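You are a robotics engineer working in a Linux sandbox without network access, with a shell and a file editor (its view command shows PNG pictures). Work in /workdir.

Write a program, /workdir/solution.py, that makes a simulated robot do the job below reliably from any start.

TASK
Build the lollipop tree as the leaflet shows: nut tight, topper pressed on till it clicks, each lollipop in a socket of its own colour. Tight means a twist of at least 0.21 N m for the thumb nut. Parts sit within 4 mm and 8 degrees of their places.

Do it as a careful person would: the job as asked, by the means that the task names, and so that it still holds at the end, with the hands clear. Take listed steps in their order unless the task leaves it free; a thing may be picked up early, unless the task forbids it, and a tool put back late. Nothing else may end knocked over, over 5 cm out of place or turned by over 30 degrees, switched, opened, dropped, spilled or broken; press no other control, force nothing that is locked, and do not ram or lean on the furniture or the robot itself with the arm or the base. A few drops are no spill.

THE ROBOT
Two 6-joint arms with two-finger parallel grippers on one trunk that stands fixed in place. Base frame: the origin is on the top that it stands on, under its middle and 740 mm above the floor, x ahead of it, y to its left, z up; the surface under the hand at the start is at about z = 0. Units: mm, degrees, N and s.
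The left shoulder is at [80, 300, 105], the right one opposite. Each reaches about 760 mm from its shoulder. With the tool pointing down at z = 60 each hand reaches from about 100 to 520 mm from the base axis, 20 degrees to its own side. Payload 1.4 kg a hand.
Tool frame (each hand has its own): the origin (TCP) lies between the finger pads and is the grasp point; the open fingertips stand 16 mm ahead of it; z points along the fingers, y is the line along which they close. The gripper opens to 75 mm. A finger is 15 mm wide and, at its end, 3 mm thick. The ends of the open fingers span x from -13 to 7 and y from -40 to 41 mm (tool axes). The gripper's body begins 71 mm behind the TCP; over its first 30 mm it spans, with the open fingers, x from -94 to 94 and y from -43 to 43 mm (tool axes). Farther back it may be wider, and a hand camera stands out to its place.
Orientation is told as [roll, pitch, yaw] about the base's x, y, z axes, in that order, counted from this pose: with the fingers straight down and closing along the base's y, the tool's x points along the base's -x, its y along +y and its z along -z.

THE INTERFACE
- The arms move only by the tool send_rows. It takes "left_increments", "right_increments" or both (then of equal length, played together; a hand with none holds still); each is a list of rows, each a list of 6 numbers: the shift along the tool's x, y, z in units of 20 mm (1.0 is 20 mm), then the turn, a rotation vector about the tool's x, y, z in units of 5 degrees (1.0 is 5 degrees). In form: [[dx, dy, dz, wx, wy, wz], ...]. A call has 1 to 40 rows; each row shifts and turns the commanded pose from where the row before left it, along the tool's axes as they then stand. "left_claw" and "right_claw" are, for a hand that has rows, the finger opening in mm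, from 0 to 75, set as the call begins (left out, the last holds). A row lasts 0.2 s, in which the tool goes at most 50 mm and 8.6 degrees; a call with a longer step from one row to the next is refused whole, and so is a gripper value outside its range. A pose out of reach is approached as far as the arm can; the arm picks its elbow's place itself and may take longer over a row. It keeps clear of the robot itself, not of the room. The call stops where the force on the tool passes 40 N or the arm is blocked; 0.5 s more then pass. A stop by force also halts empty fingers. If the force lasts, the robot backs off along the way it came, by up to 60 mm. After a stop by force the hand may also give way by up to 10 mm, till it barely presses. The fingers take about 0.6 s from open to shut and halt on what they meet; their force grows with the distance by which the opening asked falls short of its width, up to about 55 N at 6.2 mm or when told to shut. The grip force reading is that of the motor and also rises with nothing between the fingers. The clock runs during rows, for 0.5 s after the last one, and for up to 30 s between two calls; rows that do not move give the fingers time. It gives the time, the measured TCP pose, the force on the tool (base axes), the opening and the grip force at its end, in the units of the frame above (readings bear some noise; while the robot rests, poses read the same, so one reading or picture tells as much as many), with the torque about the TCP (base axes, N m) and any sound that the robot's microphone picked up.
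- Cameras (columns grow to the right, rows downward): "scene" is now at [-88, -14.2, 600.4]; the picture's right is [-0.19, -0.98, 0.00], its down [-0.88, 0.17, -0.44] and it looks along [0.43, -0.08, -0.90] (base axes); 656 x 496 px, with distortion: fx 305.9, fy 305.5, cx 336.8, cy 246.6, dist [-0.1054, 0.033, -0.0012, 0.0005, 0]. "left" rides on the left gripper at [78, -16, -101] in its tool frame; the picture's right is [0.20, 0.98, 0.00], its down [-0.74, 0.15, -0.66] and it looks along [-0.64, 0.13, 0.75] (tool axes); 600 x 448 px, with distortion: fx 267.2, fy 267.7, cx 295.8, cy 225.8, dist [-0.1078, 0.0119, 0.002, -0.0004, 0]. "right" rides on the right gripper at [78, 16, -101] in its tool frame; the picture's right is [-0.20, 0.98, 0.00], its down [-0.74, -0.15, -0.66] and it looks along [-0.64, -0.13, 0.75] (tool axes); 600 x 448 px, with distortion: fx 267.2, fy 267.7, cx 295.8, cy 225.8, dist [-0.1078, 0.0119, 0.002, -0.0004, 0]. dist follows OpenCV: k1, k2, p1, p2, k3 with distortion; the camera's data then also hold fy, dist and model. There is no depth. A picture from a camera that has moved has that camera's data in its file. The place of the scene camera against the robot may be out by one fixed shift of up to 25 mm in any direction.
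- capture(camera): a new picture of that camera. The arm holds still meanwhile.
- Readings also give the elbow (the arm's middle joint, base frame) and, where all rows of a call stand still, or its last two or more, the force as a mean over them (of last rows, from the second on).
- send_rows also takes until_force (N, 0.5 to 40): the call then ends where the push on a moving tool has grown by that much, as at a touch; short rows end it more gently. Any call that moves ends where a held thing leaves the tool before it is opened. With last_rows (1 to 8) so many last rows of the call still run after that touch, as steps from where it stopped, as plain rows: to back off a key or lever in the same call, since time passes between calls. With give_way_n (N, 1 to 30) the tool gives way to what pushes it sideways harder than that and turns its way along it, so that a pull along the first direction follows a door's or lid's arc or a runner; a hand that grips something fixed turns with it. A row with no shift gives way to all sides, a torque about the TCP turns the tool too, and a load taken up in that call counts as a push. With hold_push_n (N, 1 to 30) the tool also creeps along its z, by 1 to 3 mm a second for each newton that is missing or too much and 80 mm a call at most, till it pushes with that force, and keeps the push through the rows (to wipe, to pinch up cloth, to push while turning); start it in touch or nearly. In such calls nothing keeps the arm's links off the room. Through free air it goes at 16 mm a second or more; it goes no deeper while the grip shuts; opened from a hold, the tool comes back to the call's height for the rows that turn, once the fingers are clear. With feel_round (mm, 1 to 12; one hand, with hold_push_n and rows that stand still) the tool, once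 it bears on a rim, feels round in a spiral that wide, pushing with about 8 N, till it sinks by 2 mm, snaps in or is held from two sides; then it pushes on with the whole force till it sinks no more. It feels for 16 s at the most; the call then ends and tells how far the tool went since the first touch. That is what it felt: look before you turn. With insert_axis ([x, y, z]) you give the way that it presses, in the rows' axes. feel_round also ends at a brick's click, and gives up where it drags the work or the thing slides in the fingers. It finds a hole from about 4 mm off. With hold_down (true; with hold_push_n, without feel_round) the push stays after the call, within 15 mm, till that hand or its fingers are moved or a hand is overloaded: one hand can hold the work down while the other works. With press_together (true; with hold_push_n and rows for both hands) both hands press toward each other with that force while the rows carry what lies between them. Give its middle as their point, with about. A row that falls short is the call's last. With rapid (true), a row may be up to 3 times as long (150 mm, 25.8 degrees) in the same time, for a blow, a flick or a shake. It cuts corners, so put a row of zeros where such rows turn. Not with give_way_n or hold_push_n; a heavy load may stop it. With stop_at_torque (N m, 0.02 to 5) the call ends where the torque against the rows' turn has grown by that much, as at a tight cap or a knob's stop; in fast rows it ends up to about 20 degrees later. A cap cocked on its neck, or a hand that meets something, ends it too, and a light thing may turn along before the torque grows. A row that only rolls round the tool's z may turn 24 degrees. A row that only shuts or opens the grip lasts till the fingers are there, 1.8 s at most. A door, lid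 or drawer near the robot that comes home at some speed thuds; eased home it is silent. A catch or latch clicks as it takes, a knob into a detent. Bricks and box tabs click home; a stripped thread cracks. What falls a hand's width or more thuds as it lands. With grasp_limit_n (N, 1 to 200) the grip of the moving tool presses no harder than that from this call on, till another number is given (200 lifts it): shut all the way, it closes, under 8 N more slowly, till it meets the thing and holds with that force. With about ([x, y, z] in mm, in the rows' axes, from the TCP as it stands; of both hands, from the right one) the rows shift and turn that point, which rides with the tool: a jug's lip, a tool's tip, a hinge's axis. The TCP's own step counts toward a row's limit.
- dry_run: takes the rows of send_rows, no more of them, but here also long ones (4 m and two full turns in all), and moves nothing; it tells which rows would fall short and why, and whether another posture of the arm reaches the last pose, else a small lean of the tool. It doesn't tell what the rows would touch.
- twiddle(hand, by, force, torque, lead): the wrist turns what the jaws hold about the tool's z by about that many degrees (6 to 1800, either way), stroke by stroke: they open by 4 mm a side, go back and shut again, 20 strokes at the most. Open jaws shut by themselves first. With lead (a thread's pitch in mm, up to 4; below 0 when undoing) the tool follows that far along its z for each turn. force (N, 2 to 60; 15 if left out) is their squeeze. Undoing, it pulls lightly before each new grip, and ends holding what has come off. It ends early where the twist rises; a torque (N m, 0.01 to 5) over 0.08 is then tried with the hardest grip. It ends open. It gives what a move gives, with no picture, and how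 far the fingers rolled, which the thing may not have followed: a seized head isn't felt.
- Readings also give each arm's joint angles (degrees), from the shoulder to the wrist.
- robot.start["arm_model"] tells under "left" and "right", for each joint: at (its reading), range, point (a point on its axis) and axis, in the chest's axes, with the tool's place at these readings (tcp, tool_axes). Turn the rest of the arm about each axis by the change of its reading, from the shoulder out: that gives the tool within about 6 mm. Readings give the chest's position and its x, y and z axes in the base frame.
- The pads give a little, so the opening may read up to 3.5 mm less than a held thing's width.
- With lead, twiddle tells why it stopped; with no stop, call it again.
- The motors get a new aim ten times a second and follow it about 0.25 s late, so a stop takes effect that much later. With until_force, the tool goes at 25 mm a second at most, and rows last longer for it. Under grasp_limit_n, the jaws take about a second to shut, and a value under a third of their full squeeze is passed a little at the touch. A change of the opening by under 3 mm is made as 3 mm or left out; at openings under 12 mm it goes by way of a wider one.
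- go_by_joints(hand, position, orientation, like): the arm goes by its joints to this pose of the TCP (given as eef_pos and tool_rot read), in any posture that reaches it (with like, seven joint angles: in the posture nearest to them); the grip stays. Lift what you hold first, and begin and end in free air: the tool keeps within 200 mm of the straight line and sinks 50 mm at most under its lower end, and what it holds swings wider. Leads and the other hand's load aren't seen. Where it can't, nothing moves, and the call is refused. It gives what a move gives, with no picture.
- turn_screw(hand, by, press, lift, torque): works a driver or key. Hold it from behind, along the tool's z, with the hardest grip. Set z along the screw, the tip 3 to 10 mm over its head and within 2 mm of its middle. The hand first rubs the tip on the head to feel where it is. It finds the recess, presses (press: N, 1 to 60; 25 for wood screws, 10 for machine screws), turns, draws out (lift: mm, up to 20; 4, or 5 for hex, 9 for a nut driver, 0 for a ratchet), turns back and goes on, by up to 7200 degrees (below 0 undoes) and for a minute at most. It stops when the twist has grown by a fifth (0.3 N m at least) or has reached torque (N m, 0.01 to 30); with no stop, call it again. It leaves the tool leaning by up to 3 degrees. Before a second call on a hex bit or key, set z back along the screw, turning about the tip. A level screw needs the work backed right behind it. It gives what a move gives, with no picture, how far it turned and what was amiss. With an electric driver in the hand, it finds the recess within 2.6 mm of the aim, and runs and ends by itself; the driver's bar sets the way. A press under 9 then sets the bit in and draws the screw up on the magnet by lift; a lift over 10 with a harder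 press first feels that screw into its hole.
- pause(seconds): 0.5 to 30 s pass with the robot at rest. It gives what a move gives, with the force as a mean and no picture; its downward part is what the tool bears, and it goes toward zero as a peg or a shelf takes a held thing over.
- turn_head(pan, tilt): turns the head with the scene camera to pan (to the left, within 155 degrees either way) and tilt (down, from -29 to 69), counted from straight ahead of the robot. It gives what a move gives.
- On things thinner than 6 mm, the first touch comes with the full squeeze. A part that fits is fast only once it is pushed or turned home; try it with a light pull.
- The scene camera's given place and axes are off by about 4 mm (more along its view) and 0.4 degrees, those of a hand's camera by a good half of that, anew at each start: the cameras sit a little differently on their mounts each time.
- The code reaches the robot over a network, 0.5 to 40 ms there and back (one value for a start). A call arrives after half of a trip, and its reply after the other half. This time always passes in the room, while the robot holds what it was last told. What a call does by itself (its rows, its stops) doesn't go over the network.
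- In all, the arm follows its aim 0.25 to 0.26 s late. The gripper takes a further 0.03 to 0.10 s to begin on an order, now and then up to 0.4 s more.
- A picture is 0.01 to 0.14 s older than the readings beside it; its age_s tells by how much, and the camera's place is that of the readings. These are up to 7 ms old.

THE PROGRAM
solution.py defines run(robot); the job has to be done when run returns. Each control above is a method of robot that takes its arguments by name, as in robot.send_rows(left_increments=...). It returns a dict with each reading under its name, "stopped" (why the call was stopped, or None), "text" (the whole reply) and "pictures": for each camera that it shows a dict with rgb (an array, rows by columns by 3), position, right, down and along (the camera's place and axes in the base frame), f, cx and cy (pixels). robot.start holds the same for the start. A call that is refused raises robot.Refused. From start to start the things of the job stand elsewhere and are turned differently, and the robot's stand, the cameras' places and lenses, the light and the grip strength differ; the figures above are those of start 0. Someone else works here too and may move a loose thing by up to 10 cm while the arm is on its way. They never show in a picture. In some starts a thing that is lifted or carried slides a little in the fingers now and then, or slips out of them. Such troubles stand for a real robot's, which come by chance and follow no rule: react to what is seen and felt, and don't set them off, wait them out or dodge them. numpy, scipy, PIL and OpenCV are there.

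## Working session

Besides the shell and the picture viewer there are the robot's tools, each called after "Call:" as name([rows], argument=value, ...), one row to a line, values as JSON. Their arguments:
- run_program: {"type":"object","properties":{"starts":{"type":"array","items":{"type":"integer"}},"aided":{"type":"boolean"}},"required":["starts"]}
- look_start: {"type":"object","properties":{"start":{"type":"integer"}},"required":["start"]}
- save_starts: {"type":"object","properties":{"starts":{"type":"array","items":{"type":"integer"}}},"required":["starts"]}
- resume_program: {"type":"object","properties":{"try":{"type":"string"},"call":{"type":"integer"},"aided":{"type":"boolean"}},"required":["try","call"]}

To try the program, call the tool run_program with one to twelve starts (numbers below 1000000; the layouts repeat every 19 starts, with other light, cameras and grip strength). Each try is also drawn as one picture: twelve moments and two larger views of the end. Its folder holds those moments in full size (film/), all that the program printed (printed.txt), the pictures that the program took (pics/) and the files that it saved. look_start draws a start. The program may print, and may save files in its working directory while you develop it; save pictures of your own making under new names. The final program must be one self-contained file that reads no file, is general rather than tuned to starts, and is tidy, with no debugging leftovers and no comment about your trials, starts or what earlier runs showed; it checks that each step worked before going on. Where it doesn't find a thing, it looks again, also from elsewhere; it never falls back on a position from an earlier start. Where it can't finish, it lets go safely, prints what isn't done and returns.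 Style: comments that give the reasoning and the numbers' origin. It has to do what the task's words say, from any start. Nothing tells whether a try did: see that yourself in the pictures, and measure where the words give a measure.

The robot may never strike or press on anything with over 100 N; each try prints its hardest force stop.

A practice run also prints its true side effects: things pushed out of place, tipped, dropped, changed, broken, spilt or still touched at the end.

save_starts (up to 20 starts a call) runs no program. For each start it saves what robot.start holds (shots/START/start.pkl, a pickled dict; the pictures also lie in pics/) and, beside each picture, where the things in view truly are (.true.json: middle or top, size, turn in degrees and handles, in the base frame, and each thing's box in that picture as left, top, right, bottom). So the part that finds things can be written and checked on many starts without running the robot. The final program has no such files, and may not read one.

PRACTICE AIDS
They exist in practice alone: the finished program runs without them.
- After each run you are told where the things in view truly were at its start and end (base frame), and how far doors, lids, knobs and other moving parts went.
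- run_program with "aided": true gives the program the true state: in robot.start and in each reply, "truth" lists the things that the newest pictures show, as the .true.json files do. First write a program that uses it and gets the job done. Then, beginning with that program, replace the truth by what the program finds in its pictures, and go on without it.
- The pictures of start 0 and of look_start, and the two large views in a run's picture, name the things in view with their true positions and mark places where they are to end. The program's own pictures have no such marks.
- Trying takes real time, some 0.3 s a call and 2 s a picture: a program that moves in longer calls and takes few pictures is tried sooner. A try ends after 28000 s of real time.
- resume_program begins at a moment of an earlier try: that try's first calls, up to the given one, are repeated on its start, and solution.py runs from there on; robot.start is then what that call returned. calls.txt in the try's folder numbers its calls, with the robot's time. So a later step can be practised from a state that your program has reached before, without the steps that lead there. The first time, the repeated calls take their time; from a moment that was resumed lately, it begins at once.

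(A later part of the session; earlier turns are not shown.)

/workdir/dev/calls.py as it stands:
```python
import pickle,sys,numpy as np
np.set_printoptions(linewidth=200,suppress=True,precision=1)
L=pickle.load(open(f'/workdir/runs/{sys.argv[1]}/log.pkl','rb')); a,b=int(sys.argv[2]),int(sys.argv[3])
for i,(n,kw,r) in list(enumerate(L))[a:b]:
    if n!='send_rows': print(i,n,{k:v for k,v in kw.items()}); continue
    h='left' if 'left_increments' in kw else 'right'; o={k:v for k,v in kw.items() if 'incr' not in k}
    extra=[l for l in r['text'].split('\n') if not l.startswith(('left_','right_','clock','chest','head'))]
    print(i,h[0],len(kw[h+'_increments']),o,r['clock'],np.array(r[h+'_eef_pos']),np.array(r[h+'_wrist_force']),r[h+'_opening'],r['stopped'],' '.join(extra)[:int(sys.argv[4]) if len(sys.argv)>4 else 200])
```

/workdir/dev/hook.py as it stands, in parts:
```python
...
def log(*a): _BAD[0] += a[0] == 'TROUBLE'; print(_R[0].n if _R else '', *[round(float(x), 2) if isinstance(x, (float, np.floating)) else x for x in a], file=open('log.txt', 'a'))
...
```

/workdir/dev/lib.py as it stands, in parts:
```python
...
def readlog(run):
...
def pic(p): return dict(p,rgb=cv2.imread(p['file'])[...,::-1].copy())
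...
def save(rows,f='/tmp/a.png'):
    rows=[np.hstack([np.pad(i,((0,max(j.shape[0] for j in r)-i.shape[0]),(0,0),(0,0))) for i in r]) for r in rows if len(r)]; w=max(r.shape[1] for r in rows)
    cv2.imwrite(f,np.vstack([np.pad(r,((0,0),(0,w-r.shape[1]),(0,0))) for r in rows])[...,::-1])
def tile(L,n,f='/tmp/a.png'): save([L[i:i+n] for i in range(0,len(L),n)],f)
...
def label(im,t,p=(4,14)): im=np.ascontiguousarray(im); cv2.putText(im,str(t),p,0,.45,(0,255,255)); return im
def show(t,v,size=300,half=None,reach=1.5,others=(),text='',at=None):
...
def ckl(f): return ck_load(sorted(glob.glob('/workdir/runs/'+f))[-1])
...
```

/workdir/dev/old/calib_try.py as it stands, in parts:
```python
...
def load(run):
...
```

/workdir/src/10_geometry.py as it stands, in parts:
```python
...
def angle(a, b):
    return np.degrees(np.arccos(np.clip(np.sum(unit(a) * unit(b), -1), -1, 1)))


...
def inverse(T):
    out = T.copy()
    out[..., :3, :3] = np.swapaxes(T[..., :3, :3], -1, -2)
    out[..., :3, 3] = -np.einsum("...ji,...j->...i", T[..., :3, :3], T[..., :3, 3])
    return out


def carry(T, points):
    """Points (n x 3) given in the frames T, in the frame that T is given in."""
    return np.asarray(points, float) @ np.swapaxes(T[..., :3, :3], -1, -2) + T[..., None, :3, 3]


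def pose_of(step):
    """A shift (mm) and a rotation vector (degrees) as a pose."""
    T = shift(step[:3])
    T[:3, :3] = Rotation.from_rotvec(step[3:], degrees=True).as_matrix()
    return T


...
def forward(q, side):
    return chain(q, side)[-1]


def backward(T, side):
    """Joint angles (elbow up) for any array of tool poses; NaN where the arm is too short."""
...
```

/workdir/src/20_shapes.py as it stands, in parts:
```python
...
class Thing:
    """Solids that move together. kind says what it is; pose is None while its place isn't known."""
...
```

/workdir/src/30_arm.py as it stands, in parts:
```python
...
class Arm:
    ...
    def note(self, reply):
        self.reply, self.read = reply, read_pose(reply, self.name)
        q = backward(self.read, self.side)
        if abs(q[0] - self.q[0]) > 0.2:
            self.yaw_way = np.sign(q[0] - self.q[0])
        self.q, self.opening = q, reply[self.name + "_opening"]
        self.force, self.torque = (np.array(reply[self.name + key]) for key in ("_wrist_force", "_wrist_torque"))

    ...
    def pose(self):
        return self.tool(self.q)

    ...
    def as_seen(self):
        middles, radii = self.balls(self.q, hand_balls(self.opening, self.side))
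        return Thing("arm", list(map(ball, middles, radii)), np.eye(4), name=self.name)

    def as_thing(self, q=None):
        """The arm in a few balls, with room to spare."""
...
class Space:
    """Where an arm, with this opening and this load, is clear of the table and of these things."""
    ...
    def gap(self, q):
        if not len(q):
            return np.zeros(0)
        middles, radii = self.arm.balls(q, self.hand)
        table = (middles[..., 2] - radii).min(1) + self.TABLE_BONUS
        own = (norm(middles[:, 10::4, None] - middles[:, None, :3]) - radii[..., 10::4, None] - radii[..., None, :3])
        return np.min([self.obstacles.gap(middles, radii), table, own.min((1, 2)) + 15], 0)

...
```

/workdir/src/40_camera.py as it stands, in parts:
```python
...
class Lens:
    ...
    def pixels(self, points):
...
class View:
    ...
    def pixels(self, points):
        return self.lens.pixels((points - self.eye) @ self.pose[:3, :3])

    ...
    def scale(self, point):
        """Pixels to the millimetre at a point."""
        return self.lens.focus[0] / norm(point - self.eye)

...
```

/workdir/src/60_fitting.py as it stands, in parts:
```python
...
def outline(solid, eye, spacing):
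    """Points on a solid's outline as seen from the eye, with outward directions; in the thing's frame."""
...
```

View /tmp/a.png

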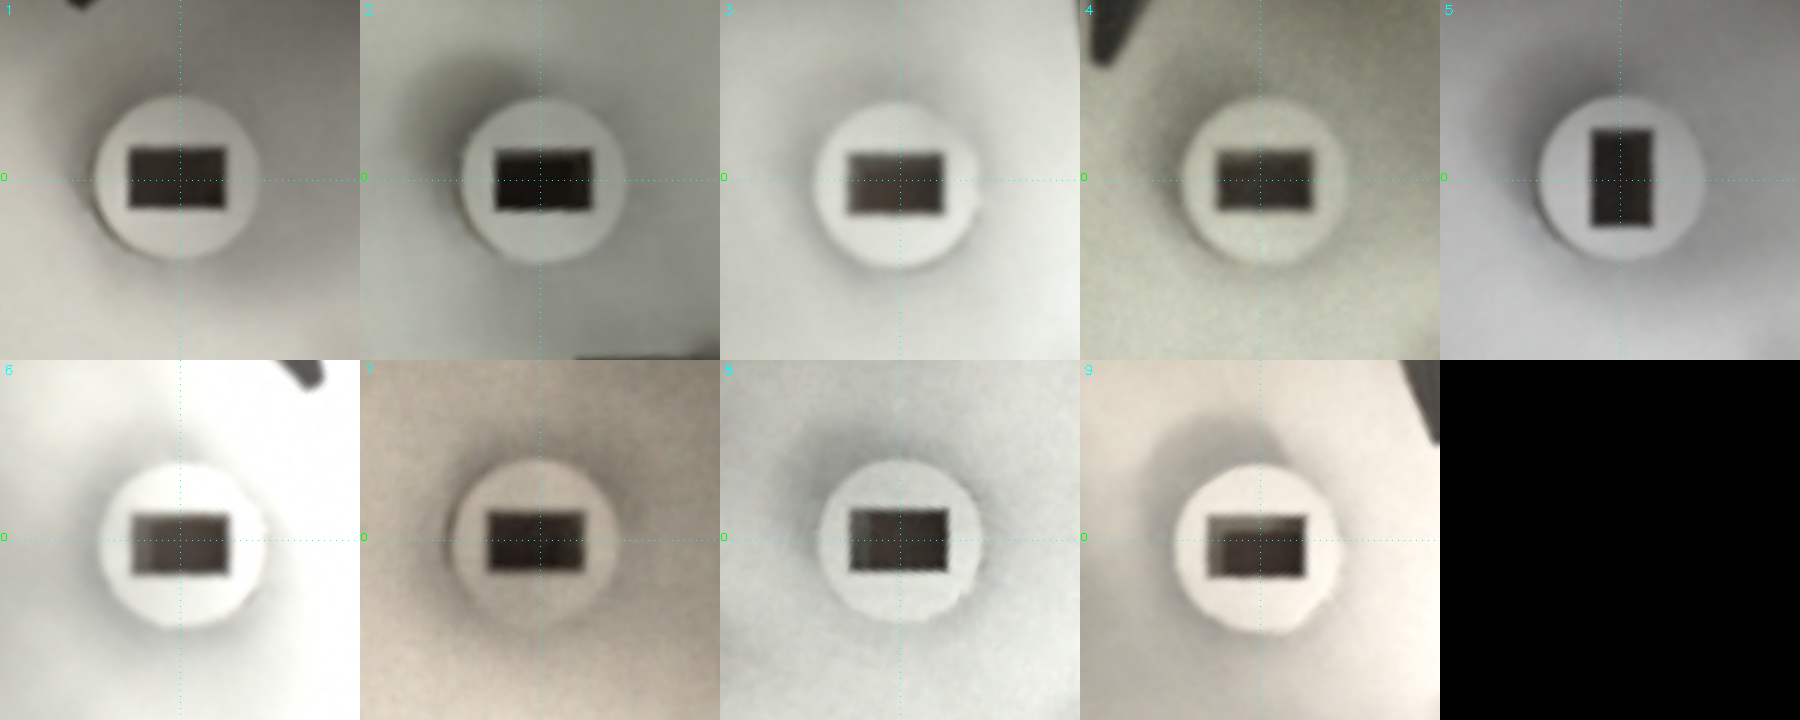

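```bash
cd /workdir; for k in 2 3 4 6 7 8 9; do echo == $k; grep -n "TROUBLE\|lost\|laid" runs/030_start$k/log.txt | cut -c1-190 | head -24; done
```

```text
== 2
4:73 lost ['nut']
191:478 laid [409.7 261.1  20. ]
338:710 laid [ 491.6 -247.1   13.1]
428:851 laid [195.1 463.3  13.1]
456:901 laid [386.2 373.2  13.1]
512:993 TROUBLE a straight move leaves the arm's reach ['fit', 'plant', 'back_out', 'line']
513:1000 laid [199.1 -19.6  13.1]
541:1043 TROUBLE a place is out of the arm's reach ['fit', 'plant', 'bring', 'reach', 'travel']
542:1049 laid [193.5 -25.6  13.1]
550:1070 TROUBLE a place is out of the arm's reach ['fit', 'plant', 'bring', 'reach', 'travel']
551:1075 laid [202.6  -5.2  13.1]
565:1103 TROUBLE a place is out of the arm's reach ['fit', 'plant', 'bring', 'reach', 'travel']
566:1112 laid [187.4 -19.9  13.1]
676:1289 laid [ 484.1 -217.9   13.1]
708:1348 laid [409.7 410.4  13.1]
== 3
70:233 TROUBLE the nut doesn't go onto the post ['fit', 'slip_on']
71:238 laid [186.2 -31.1   0. ]
226:560 laid [ 272.6 -449.8   20. ]
289:668 laid [ 173.3 -102.    13.1]
291:671 lost ['red lollipop']
335:747 laid [364.3 231.5  13.1]
345:764 TROUBLE the arm can't get there ['fit', 'plant', 'line_up', 'settle', 'line']
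346:775 laid [224.2 -85.1  13.1]
380:846 laid [484.1 395.5  13.1]
411:899 TROUBLE a move was refused: row 1 steps farther than a row can; nothing moved ['fit', 'plant', 'fetch', 'shift_aside', 'lay_down', 'reach', 'travel', 'go', 'sweep', 'play']
412:905 laid [165.1  10.6  13.1]
447:978 laid [431.5 421.5  13.1]
475:1026 laid [196.3 -16.2  13.1]
479:1047 laid [133.4 -21.2  13.1]
483:1066 laid [161.5  49.3  13.1]
484:1066 TROUBLE no hand can take the yellow lollipop ['fit', 'plant', 'fetch', 'shift_aside']
488:1076 TROUBLE no hand can take the yellow lollipop ['fit', 'plant', 'fetch', 'shift_aside']
492:1086 TROUBLE no hand can take the yellow lollipop ['fit', 'plant', 'fetch', 'shift_aside']
496:1096 TROUBLE no hand can take the yellow lollipop ['fit', 'plant', 'fetch', 'shift_aside']
500:1106 TROUBLE no hand can take the yellow lollipop ['fit', 'plant', 'fetch', 'shift_aside']
507:1132 laid [ 194.9 -136.8   13.1]
548:1198 lost ['orange lollipop']
552:1221 laid [ 477.9 -289.9   13.1]
639:1361 laid [176.3 -88.1  13.1]
== 4
28:138 laid [430.4  80.    0. ]
183:480 laid [ 248.7 -375.2   20. ]
373:777 laid [ 210.2 -469.    13.1]
376:788 TROUBLE the yellow lollipop slipped out of the fingers ['fit', 'plant', 'fetch', 'pick', 'back_out', 'line', 'play']
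381:807 lost ['144 mm rack', 'yellow lollipop']
405:850 TROUBLE the yellow lollipop sits badly in the fingers ['fit', 'plant', 'bring']
406:857 laid [205.3  -1.2  13.1]
436:916 laid [274.4 297.6  13.1]
468:974 laid [ 457.8 -315.9   13.1]
644:1252 laid [502.7 208.   13.1]
== 6
222:524 laid [ 81.8 518.1  13.1]
224:527 lost ['red lollipop']
251:580 laid [ 457.5 -131.4   13.1]
283:631 laid [207.5  34.8  13.1]
285:634 lost ['192 mm rack']
316:695 laid [437.2 512.7  13.1]
326:712 TROUBLE the arm can't get there ['fit', 'plant', 'line_up', 'settle', 'line']
327:720 laid [214.9   6.2  13.1]
410:849 laid [407.2 455.3  13.1]
412:852 lost ['red lollipop']
461:932 laid [ 447.9 -270.6   13.1]
500:1005 laid [410.2 480.5  13.1]
538:1060 TROUBLE the arm met something on its way ['fit', 'plant', 'bring', 'reach', 'park', 'travel', 'go']
539:1061 TROUBLE a place is out of the arm's reach ['recover', 'free_hands', 'lay_down', 'reach', 'travel']
== 7
165:435 laid [347.1 -31.2  20. ]
301:629 TROUBLE the yellow lollipop slipped out of the fingers ['fit', 'plant', 'bring', 'reach', 'travel', 'go', 'sweep', 'play']
433:845 laid [ 506.4 -293.1   13.1]
435:848 lost ['red lollipop']
464:906 laid [290.7 388.4  13.1]
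546:1028 TROUBLE the green lollipop slipped out of the fingers ['fit', 'plant', 'fetch', 'shift_aside', 'lay_down', 'reach', 'travel', 'go', 'sweep', 'play']
551:1048 lost ['green lollipop']
553:1059 lost ['green lollipop']
554:1066 TROUBLE no hand can take the green lollipop ['fit', 'plant', 'fetch', 'shift_aside']
558:1075 TROUBLE no hand can take the green lollipop ['fit', 'plant', 'fetch', 'shift_aside']
562:1085 TROUBLE no hand can take the green lollipop ['fit', 'plant', 'fetch', 'shift_aside']
566:1095 TROUBLE no hand can take the green lollipop ['fit', 'plant', 'fetch', 'shift_aside']
597:1146 TROUBLE no hand can take the green lollipop ['fit', 'plant', 'fetch', 'shift_aside']
601:1156 TROUBLE no hand can take the green lollipop ['fit', 'plant', 'fetch', 'shift_aside']
605:1166 TROUBLE no hand can take the green lollipop ['fit', 'plant', 'fetch', 'shift_aside']
609:1176 TROUBLE no hand can take the green lollipop ['fit', 'plant', 'fetch', 'shift_aside']
== 8
171:450 laid [ 328.5 -518.    20. ]
236:568 laid [ 515.6 -424.1   13.1]
238:571 lost ['yellow lollipop']
242:596 laid [ 518.6 -444.4   13.1]
275:647 TROUBLE there is no room to lay the yellow lollipop down ['fit', 'plant', 'fetch', 'shift_aside', 'lay_down']
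276:647 TROUBLE there is no room to lay the yellow lollipop down ['recover', 'free_hands', 'lay_down']
277:647 TROUBLE there is no room to lay the yellow lollipop down ['recover', 'free_hands', 'lay_down']
278:647 TROUBLE there is no room to lay the yellow lollipop down ['recover', 'free_hands', 'lay_down']
279:647 TROUBLE there is no room to lay the yellow lollipop down ['recover', 'free_hands', 'lay_down']
280:647 TROUBLE there is no room to lay the yellow lollipop down ['recover', 'free_hands', 'lay_down']
281:647 TROUBLE there is no room to lay the yellow lollipop down ['recover', 'free_hands', 'lay_down']
282:647 TROUBLE there is no room to lay the yellow lollipop down ['recover', 'free_hands', 'lay_down']
283:647 TROUBLE there is no room to lay the yellow lollipop down ['recover', 'free_hands', 'lay_down']
284:647 TROUBLE there is no room to lay the yellow lollipop down ['recover', 'free_hands', 'lay_down']
== 9
72:233 TROUBLE the nut doesn't go onto the post ['fit', 'slip_on']
73:239 laid [197.3 -15.8   0. ]
100:297 TROUBLE the nut doesn't go onto the post ['fit', 'slip_on']
101:302 laid [193.8 -66.9   0. ]
237:610 TROUBLE the fingers missed the topper ['press_topper']
241:628 TROUBLE the fingers missed the topper ['press_topper']
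245:649 TROUBLE the fingers missed the topper ['press_topper']
249:670 TROUBLE the fingers missed the topper ['press_topper']
253:691 TROUBLE the fingers missed the topper ['press_topper']
```

```bash
cd /workdir; python dev/calls.py 030_start6 1040 1064 330 | cut -c1-420; python - <<'E'
import pickle
L=pickle.load(open('/workdir/runs/030_start6/log.pkl','rb'))
for i in range(1052,1061):
    r=L[i][2]
    if 'left_joint angles' in r: print(i,r['left_joint angles'],r['right_joint angles'])
E
```

```text
1040 l 2 {'left_claw': 35.2} 1897.5 [304.1 285.  199. ] [ 0.   0.3 -1.1] 35.2 None left joints allow a turn about the tool's z of: [130.0, -120.0]
1041 l 4 {} 1898.9 [305.8 294.6 230.5] [-0.7  0.1 -1. ] 35.2 None left joints allow a turn about the tool's z of: [130.0, -120.0]
1042 capture {'camera': 'left'}
1043 capture {'camera': 'right'}
1044 r 2 {'right_claw': 51.2} 1900.3 [324.9 168.  202.7] [-0.8 -2.3 -0.6] 51.1 None right joints allow a turn about the tool's z of: [40.0, -20.0]
1045 l 9 {} 1902.7 [317.5 301.2 407. ] [-0.6 -0.2 -1.4] 35.2 None left joints allow a turn about the tool's z of: [120.0, -120.0]
1046 r 19 {} 1907.0 [ 267.5 -303.4   82.8] [ 0.3 -0.7 -0.4] 51.1 None right joints allow a turn about the tool's z of: [70.0, -180.0]
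1047 capture {'camera': 'right'}
1048 r 6 {} 1908.8 [ 268.5 -304.8   29.1] [0.5 0.6 0.6] 51.1 None right joints allow a turn about the tool's z of: [70.0, -180.0]
1049 r 4 {} 1910.2 [ 269.9 -304.8   21. ] [0.6 0.5 0.3] 51.1 None right joints allow a turn about the tool's z of: [70.0, -180.0]
1050 r 2 {'right_claw': 0.0} 1911.3 [ 269.8 -304.3   20.3] [0.2 0.3 1.5] 25.5 None right joints allow a turn about the tool's z of: [70.0, -180.0]
1051 r 9 {} 1913.6 [ 269.3 -304.2   79.6] [-0.4  0.5 -1.2] 25.5 None right joints allow a turn about the tool's z of: [70.0, -180.0]
1052 capture {'camera': 'right'}
1053 r 40 {} 1922.3 [431.1 -19.9 232.2] [-4.6 -1.7 -3.2] 25.5 None right joints allow a turn about the tool's z of: [80.0, -160.0]
1054 r 18 {} 1926.7 [368.7 251.3 227.5] [-0.8 -0.6  0.9] 25.5 None right joints allow a turn about the tool's z of: [0.0, -120.0]
1055 l 40 {} 1935.6 [468.7 321.2 117.2] [-2.7  0.1 -0.8] 35.2 None left joints allow a turn about the tool's z of: [200.0, -40.0]
1056 l 7 {} 1937.5 [460.  246.9  86.6] [ 0.   0.8 -0.1] 35.2 None left joints allow a turn about the tool's z of: [50.0, -20.0]
1057 capture {'camera': 'right'}
1058 capture {'camera': 'left'}
1059 r 3 {} 1939.0 [361.7 255.3 244.6] [-0.2  0.6 -1.1] 25.5 None right joints allow a turn about the tool's z of: [0.0, -10.0]
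1060 l 24 {} 1944.0 [425.6 308.9 430.7] [ 0.5  1.4 -1.6] 35.2 stopped in row 22 (right hand): the arm was blocked (hand on the other arm); the commanded pose is now the measured one left joints allow a turn about the tool's z of: [130.0, -100.0] stops so far: 1 stopped in row 22 (right hand): the arm was blocked (hand on the other arm); the commanded pose is now the measured one
1061 l 7 {} 1946.0 [355.6 299.6 431.9] [13.7 -3.7  1.5] 35.2 None left joints allow a turn about the tool's z of: [30.0, -130.0] stops so far: 1
1062 l 6 {} 1947.8 [331.9 301.3 428.8] [17.8 -2.4  0.6] 35.2 None left joints allow a turn about the tool's z of: [130.0, -140.0] stops so far: 1
1053 [-1.0, -24.9, 0.0, 74.9, 64.8, 88.8, -0.1] [25.0, 23.1, 0.0, 62.6, 59.6, 63.6, 36.1]
1054 [-1.0, -24.9, 0.0, 74.9, 64.8, 88.8, -0.1] [53.9, 57.4, 0.0, 15.2, 47.9, 63.3, 1.4]
1055 [-14.7, 29.2, 0.0, 73.2, 74.8, 75.2, 75.1] [53.9, 58.5, 0.0, 15.0, 47.8, 63.2, 1.3]
1056 [-9.7, 37.1, 0.0, 74.9, 82.2, 60.7, 96.8] [53.9, 58.5, 0.0, 15.0, 47.8, 63.2, 1.3]
1059 [-9.7, 37.1, 0.0, 74.9, 82.2, 60.7, 96.8] [54.6, 57.2, 0.0, 12.9, 47.9, 63.3, 1.0]
1060 [-0.8, -14.7, 0.0, 76.8, 41.3, 95.0, 14.4] [65.1, 50.6, 0.0, 18.7, 39.9, 48.9, -5.5]
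```

```bash
cd /workdir; ls runs/030_start6/film runs/030_start6/ck* | tr '\n' ' '; cat > /tmp/t.py <<'E'
exec(open('/workdir/dev/lib.py').read())
L=readlog('030_start6'); w=ckl('030_start6/ck_1043_*')
l,r=w.arms
for j in range(1044,1060):
    if 'left_eef_pos' in L[j][2]:
        if j==1056: r.note(L[j][2])
        l.note(L[j][2])
print(l.q,r.q); rq=r.q.copy()
r.q=np.array([54.6,57.2,13.9,47.9,r.q[4],1.0])
rows=np.array(L[1060][1]['left_increments'])*[20,20,20,5,5,5]; T=l.read; Q=[]
for s in rows: T=T@pose_of(s); Q.append(backward(T,1))
Q=np.array(Q)
sp=Space(l,[r.as_thing()]); sp2=Space(l,[r.as_seen()])
for q,g,g2 in zip(Q,sp.gap(Q),sp2.gap(Q)): print(q,g,g2,forward(q,1)[:3,3])
r.note(L[1059][2]); print(r.q)
E
python /tmp/t.py
```

```text
runs/030_start6/ck_1021_over.pkl runs/030_start6/ck_1025_over.pkl runs/030_start6/ck_1031_over.pkl runs/030_start6/ck_1038_over.pkl runs/030_start6/ck_1043_lollipop.pkl runs/030_start6/ck_125_largetier.pkl runs/030_start6/ck_157_longsleeve.pkl runs/030_start6/ck_184_smalltier.pkl runs/030_start6/ck_218_nut.pkl runs/030_start6/ck_411_tight.pkl runs/030_start6/ck_427_over.pkl runs/030_start6/ck_433_over.pkl runs/030_start6/ck_439_over.pkl runs/030_start6/ck_447_over.pkl runs/030_start6/ck_452_topper.pkl runs/030_start6/ck_481_pressed.pkl runs/030_start6/ck_498_over.pkl runs/030_start6/ck_501_over.pkl runs/030_start6/ck_505_over.pkl runs/030_start6/ck_510_lollipop.pkl runs/030_start6/ck_547_over.pkl runs/030_start6/ck_553_over.pkl runs/030_start6/ck_557_over.pkl runs/030_start6/ck_562_lollipop.pkl runs/030_start6/ck_594_over.pkl runs/030_start6/ck_600_over.pkl runs/030_start6/ck_606_over.pkl runs/030_start6/ck_611_over.pkl runs/030_start6/ck_616_lollipop.pkl runs/030_start6/ck_61_survey.pkl runs/030_start6/ck_655_over.pkl runs/030_start6/ck_660_over.pkl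 runs/030_start6/ck_666_over.pkl runs/030_start6/ck_670_over.pkl runs/030_start6/ck_675_lollipop.pkl runs/030_start6/ck_710_over.pkl runs/030_start6/ck_743_over.pkl runs/030_start6/ck_749_over.pkl runs/030_start6/ck_755_over.pkl runs/030_start6/ck_763_over.pkl runs/030_start6/ck_769_over.pkl runs/030_start6/ck_775_over.pkl runs/030_start6/ck_781_over.pkl runs/030_start6/ck_785_over.pkl runs/030_start6/ck_790_lollipop.pkl runs/030_start6/ck_806_over.pkl runs/030_start6/ck_812_over.pkl runs/030_start6/ck_818_over.pkl runs/030_start6/ck_826_over.pkl runs/030_start6/ck_831_lollipop.pkl runs/030_start6/ck_873_over.pkl runs/030_start6/ck_879_over.pkl runs/030_start6/ck_883_over.pkl runs/030_start6/ck_893_over.pkl runs/030_start6/ck_899_over.pkl runs/030_start6/ck_904_over.pkl runs/030_start6/ck_908_over.pkl runs/030_start6/ck_913_lollipop.pkl runs/030_start6/ck_948_over.pkl runs/030_start6/ck_954_over.pkl runs/030_start6/ck_959_over.pkl runs/030_start6/ck_964_lollipop.pkl runs/030_start6/ck_98_shortsleeve.pkl  runs/030_start6/film: 00_0s.png 01_49s.png 02_104s.png 03_207s.png 04_308s.png 05_452s.png 06_700s.png 07_873s.png 08_1080s.png 09_1338s.png 10_1652s.png 11_1948s.png [  9.68  37.12  74.86  82.24  29.33 -96.69] [ 53.86    nan    nan    nan -26.77   1.34]
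[  9.57  36.4   74.87  82.04  29.   -95.57] 25.0 25.0 [459.66 246.76  90.55]
[  9.35  34.96  74.9   81.62  28.34 -93.34] 25.0 25.0 [458.87 246.52  98.43]
[  9.03  32.79  74.94  81.    27.34 -89.99] 16.321904474351065 25.0 [457.36 246.25 110.18]
[  8.6   29.88  75.    80.17  26.   -85.48] 4.8862193810255405 25.0 [454.8  246.11 125.73]
[  8.17  26.95  75.05  79.33  24.65 -80.95] -4.012304245035153 25.0 [451.66 246.24 141.14]
[  7.73  24.    75.11  78.48  23.29 -76.38] -12.020351419152256 17.823336666759218 [447.97 246.67 156.43]
[  7.29  21.03  75.16  77.63  21.93 -71.78] -21.449934706053835 -2.449934706053835 [443.76 247.43 171.63]
[  6.85  18.03  75.22  76.78  20.55 -67.15] -41.37718095800352 -22.377180958003525 [439.08 248.53 186.76]
[  6.41  15.01  75.27  75.92  19.16 -62.47] -33.073857606835794 -18.738125027092792 [433.92 249.99 201.86]
[  5.97  11.96  75.33  75.05  17.77 -57.76] -29.797263545430035 -19.93472698829123 [428.31 251.84 217.  ]
[  5.52   8.88  75.38  74.18  16.36 -53.  ] -38.82838125334722 -19.828381253347217 [422.23 254.08 232.2 ]
[  5.07   5.77  75.43  73.29  14.94 -48.19] -27.060628944305385 -8.060628944305385 [415.67 256.71 247.53]
[  4.62   2.63  75.48  72.41  13.52 -43.33] -19.499866727479134 3.0001332725208663 [408.58 259.75 263.04]
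[  4.17  -0.55  75.53  71.51  12.07 -38.42] -18.68167588617017 3.8183241138298314 [400.92 263.19 278.78]
[  3.72  -3.76  75.58  70.6   10.62 -33.46] -19.294240770639437 1.705759229360563 [392.61 267.04 294.78]
[  3.27  -7.02  75.62  69.69   9.16 -28.43] -19.909015767045496 1.0909842329545043 [383.57 271.29 311.09]
[  2.83 -10.31  75.67  68.77   7.68 -23.33] -17.136060038470955 3.863939961529045 [373.69 275.94 327.72]
[  2.39 -13.65  75.71  67.83   6.2  -18.16] -11.070545253838244 9.929454746161756 [362.85 281.   344.68]
[  1.96 -17.03  75.74  66.88   4.72 -12.92] 0.4829301424130037 21.482930142413004 [350.91 286.45 361.94]
[  1.55 -20.47  75.78  65.93   3.24  -7.6 ] 18.56765123365963 25.0 [337.71 292.31 379.48]
[  1.27 -23.08  75.8   65.2    2.14  -3.55] 25.0 25.0 [326.89 296.98 392.76]
[  1.09 -24.84  75.81  64.71   1.41  -0.81] 25.0 25.0 [319.2  300.21 401.66]
[  1.01 -25.73  75.82  64.46   1.06   0.56] 25.0 25.0 [315.2  301.87 406.12]
[  1.01 -25.73  75.82  64.46   1.06   0.56] 25.0 25.0 [315.2  301.87 406.12]
[ 54.63    nan    nan    nan -26.7    1.03]
```

```bash
cd /workdir; awk '/_tight.pkl/{f=1} f{print}' runs/030_start9/log.txt | cut -c1-170 | head -42; python dev/calls.py 030_start9 585 612 | cut -c1-150
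```

```text
552 ck_552_tight.pkl clock 1086 real 2206
555 seen topper 1.0 [ 0.  -0.3  0.2]
559 shut 37.6 58.2 [ 0.2  0.   0.9  0.1  0.2 -0.1] [-0.1 -0.5  0.8]
561 held 0.81 [ 0.9  1.  -1.2] [ 0.4 -0.2 -0.5] 37.6
561 bring topper right 20.0 0.0 52.57
564 watch 50 0.88 [-79.2 171.4  22.4]
566  view 0.92 0.91 [-0.6  0.5 -0.5]
566  view 0.68 0.91 [-0.2  1.1 -3.4]
566 held 0.66 [ 0.2 -0.9  1.4] [ 1.3 15.2 -1.1] 37.6
566  off [-16.1   2. ] 20.8
572  view 0.93 0.4 [-0.1  0.5  0.2]
572  view 0.71 0.91 [-0.1  1.1 -3.3]
572 held 0.55 [-0.2  0.4 -0.1] [-1.2  1.8  3. ] 37.6
572  off [-1.3 -2.3] 14.06
578  view 0.94 0.82 [-0.7  0.7 -1.2]
578  view 0.7 0.88 [-0.1  1.1 -3.3]
578 held 0.55 [-0.8 -1.  -0.4] [-0.1 -0.   0.3] 37.6
578  off [-1.6  0.6] 11.07
583 lower 0 0 [ 0.  -0.3 -4.2  0.4  0.3  0. ] [1.1 0.3 0.1]
584 lower 0 1.5 [-0.5 -0.3  0.2  0.3  0.1 -0.4] [ 0.1 -1.3 -0.6]
586  view 0.87 0.76 [-1.4  2.2 -1.6]
586  view 0.73 0.88 [-0.3  0.9 -3.1]
586 held 0.61 [-0.6 -1.4  0.3] [ 0.2 -2.1 -0.5] 37.6
586  off [2.  1.3] 0.34
591  view 0.39 0.18 [-0.7  0.8 -0.8]
591  view 0.69 0.88 [-0.1  1.  -3. ]
591 sits topper 139 0.0 [ 0. -0.  0.  0.  0.  0.]
601 sits topper 242 0.02 [ 0.1  1.1 -5.4 -0.   0.  -0. ]
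601 ck_601_topper.pkl clock 1176 real 2343
610 TROUBLE the fingers missed the topper ['press_topper']
622 tree 0.67 [ 0.2  0.3  0.7  0.1 -0.5 -0. ]
622 tier 0.67 [-0.   0.   0.6  0.1 -0.3 -0. ]
622 tier 0.63 [-0.3  0.3  0.4  0.1  0.1  0.1]
628 TROUBLE the fingers missed the topper ['press_topper']
640 tree 0.59 [ 1.  -0.6 -0.3 -0.3 -0.2  0. ]
640 tier 0.58 [ 0.  -0.  -0.3 -0.2 -0.2 -0. ]
640 tier 0.47 [-0.1  0.1  0.4  0.   0.  -0.1]
649 TROUBLE the fingers missed the topper ['press_topper']
661 tree 0.62 [-0.8 -0.1 -0.1 -0.3  0.7 -0. ]
661 tier 0.62 [ 0.1  0.  -0.  -0.2  0.5  0. ]
661 tier 0.53 [-0.2  0.3  0.2 -0.1  0.2  0.1]
670 TROUBLE the fingers missed the topper ['press_topper']
585 capture {'camera': 'right'}
586 capture {'camera': 'left'}
587 r 2 {} 1145.0 [312.6 123.3 194.3] [ 0.4 -0.9 -0.6] 37.6 None right joints allow a turn about the tool's z of: [80.0, -50.0]
588 r 2 {'right_claw': 49.0} 1146.1 [312.4 123.2 194.4] [ 0.3 -0.5 -0.9] 48.6 None right joints allow a turn about the tool's z of: [80.0, -50.0]
589 r 3 {} 1147.2 [314.  123.8 212.3] [-0.2  0.  -0.7] 48.6 None right joints allow a turn about the tool's z of: [70.0, -40.0]
590 capture {'camera': 'right'}
591 capture {'camera': 'left'}
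592 r 37 {} 1155.7 [ 317.  -299.5  405.1] [-0.4  0.3 -0.1] 48.6 None right joints allow a turn about the tool's z of: [120.0, -120.0]
593 l 8 {} 1158.0 [291.  182.3 236.9] [0.5 0.6 0.7] 41.4 None left joints allow a turn about the tool's z of: [0.0, -240.0]
594 capture {'camera': 'left'}
595 l 28 {} 1164.2 [285.6 137.6 325.7] [ 0.   0.4 -0.9] 41.4 None left joints allow a turn about the tool's z of: [180.0, -60.0]
596 capture {'camera': 'left'}
597 l 12 {} 1167.2 [314.8 297.7 408.6] [ 0.4  0.3 -0.9] 41.4 None left joints allow a turn about the tool's z of: [120.0, -120.0]
598 r 15 {} 1170.8 [370.3   5.9 239.7] [2.9 0.8 1.8] 48.6 None right joints allow a turn about the tool's z of: [80.0, -160.0]
599 capture {'camera': 'right'}
600 r 23 {} 1176.0 [428.1 128.9 257.7] [-1.1 -0.9 -1. ] 48.6 None right joints allow a turn about the tool's z of: [60.0, -40.0]
601 capture {'camera': 'right'}
602 l 2 {'left_claw': 51.0} 1177.3 [314.4 297.9 408.9] [1.  0.4 1. ] 51.3 None left joints allow a turn about the tool's z of: [120.0, -120.0]
603 r 20 {} 1181.9 [ 319.4 -298.9  406.6] [0.2 0.3 1.5] 48.6 None right joints allow a turn about the tool's z of: [120.0, -120.0]
604 l 11 {} 1184.7 [308.3 128.  238.5] [ 1.4 -0.7  1.7] 51.3 None left joints allow a turn about the tool's z of: [150.0, -90.0]
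605 l 5 {} 1186.2 [309.1 127.1 197.1] [-0.1 -0.1  0.6] 51.3 None left joints allow a turn about the tool's z of: [150.0, -90.0]
606 l 2 {} 1187.1 [309.9 129.5 197.4] [ 1.1 -1.4  0.5] 51.3 None left joints allow a turn about the tool's z of: [150.0, -90.0]
607 l 2 {} 1188.1 [309.2 132.  196.9] [ 0.9 -0.3  0.3] 51.3 None left joints allow a turn about the tool's z of: [150.0, -90.0]
608 l 2 {} 1189.0 [310.6 131.5 197.8] [ 0.1  0.5 -0.8] 51.3 None left joints allow a turn about the tool's z of: [150.0, -90.0]
609 l 2 {} 1189.9 [311.  130.7 198. ] [0.  0.3 0.3] 51.3 None left joints allow a turn about the tool's z of: [150.0, -90.0]
610 l 2 {'left_claw': 0.0} 1191.3 [311.4 130.7 198. ] [-0.6  0.1  0.7] 0.0 None left joints allow a turn about the tool's z of: [150.0, -90.0]
611 l 2 {} 1192.2 [311.4 130.7 198. ] [ 0.1 -0.2  0.6] 0.0 None left joints allow a turn about the tool's z of: [150.0, -90.0]
```

```bash
cd /workdir; cat > /tmp/t.py <<'E'
exec(open('/workdir/dev/lib.py').read())
L=readlog('030_start9')
ims=[]
for i in (565,566,577,578,585,586,590,591):
    c=list(L[i][2]['pictures'])[0]; p=pic(L[i][2]['pictures'][c]); im=p['rgb']
    ims.append(label(cv2.resize(im,None,fx=.8,fy=.8,interpolation=cv2.INTER_CUBIC),(i,c)))
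for i in range(550,625):
    for t in L[i][2].get('truth') or []:
        if 'topper' in t['name'] or 'nut' in t['name']: print(i,t['name'],t['centre'],t['tilt'])
tile(ims,4)
E
python /tmp/t.py
```

```text
550 thumb nut [312.0, 125.0, 128.0] 0
551 thumb nut [312.0, 125.0, 128.0] 0
565 thumb nut [312.0, 125.0, 128.0] 0
594 thumb nut [312.0, 125.0, 128.0] 0
595 thumb nut [312.0, 125.0, 128.0] 0
596 thumb nut [312.0, 125.0, 128.0] 0
597 thumb nut [312.0, 125.0, 128.0] 0
598 thumb nut [312.0, 125.0, 128.0] 0
```

View /tmp/a.png

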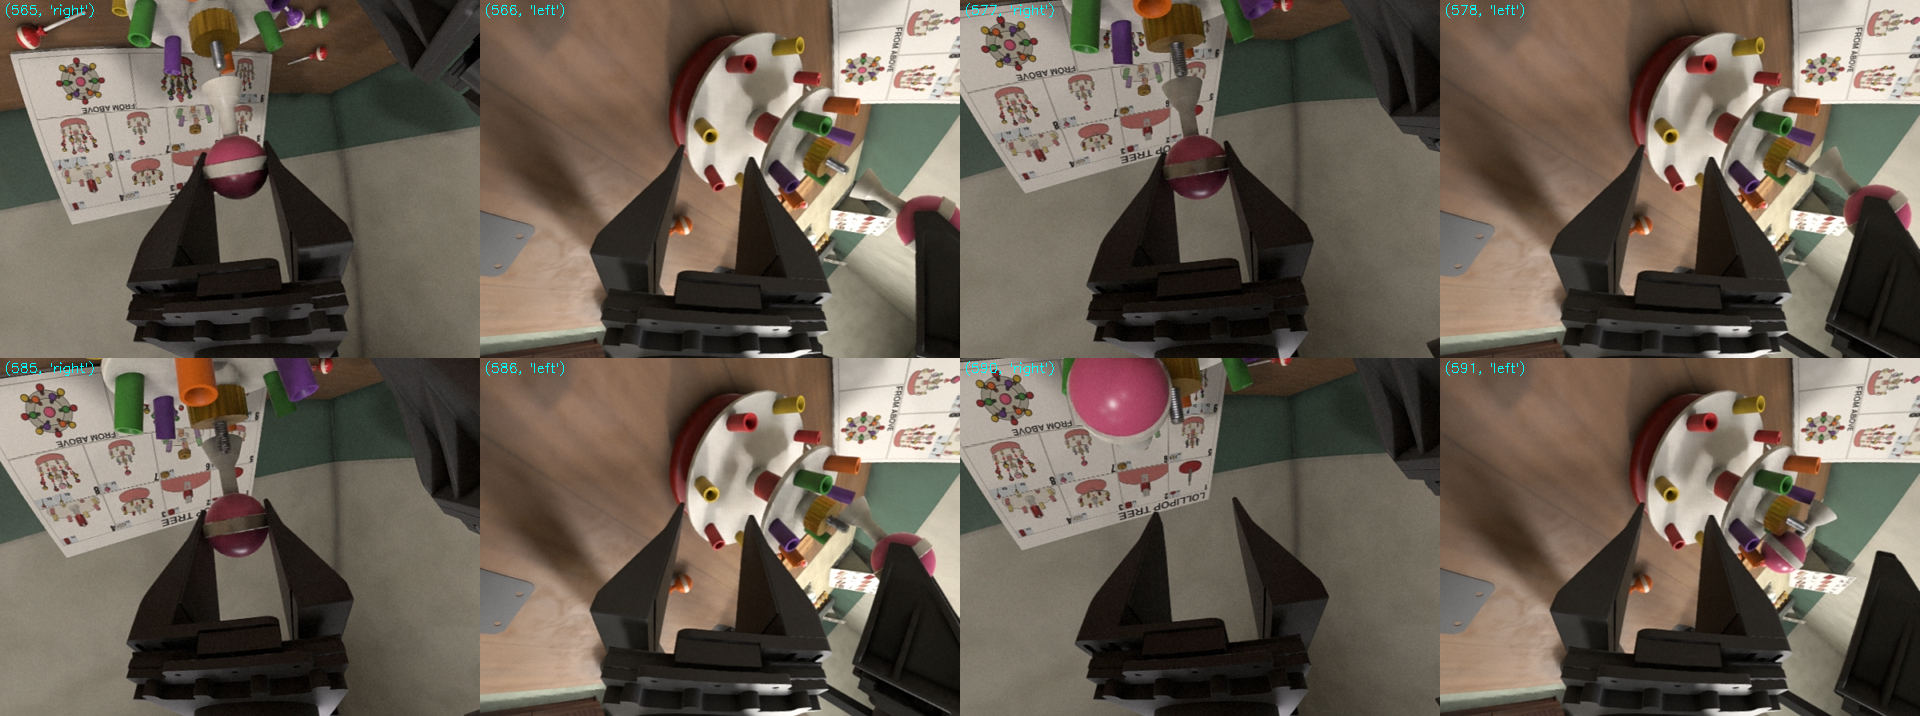

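```bash
cd /workdir; cat > /tmp/t.py <<'E'
exec(open('/workdir/dev/lib.py').read())
rows=[]
def wire(im,t,v,u,s,size,col):
    eye=carry(inverse(t.pose),[v.eye])[0]
    for so in t.solids:
        p,_=outline(so,eye,2.0)
        for q in v.pixels(carry(t.pose,p)): cv2.circle(im,tuple(((q-u)*s+size/2).round().astype(int).tolist()),1,col,-1)
for i in (566,572,578,586):
    w=ckl(f'030_start9/ck_{i}_over.pkl'); arm,goal,watchers=w.dev; r=[]
    print(arm.load.pose[:3,3],angle(arm.load.axis,Z))
    for a in watchers:
        v=a.last_view; t=arm.held; c=t.place+t.axis*35; size=470
        im=show(t,v,size,50,0,at=c); u=v.pixels(c); s=size/2/(50*v.scale(c)*1.1)
        wire(im,t,v,u,s,size,(0,255,255)); wire(im,Thing('s',w.tree[0].solids[-1:],w.tree[0].pose),v,u,s,size,(0,255,0))
        r.append(im)
    rows.append(r)
save([[r[0] for r in rows],[r[1] for r in rows]])
E
python /tmp/t.py
```

```text
[-1.65  0.1   2.29] 67.78505190719416
[-1.85  0.51  2.2 ] 69.56878036133944
[-2.65 -0.46  1.81] 69.52417464182285
[-3.28 -1.83  2.12] 67.38233102914674
```

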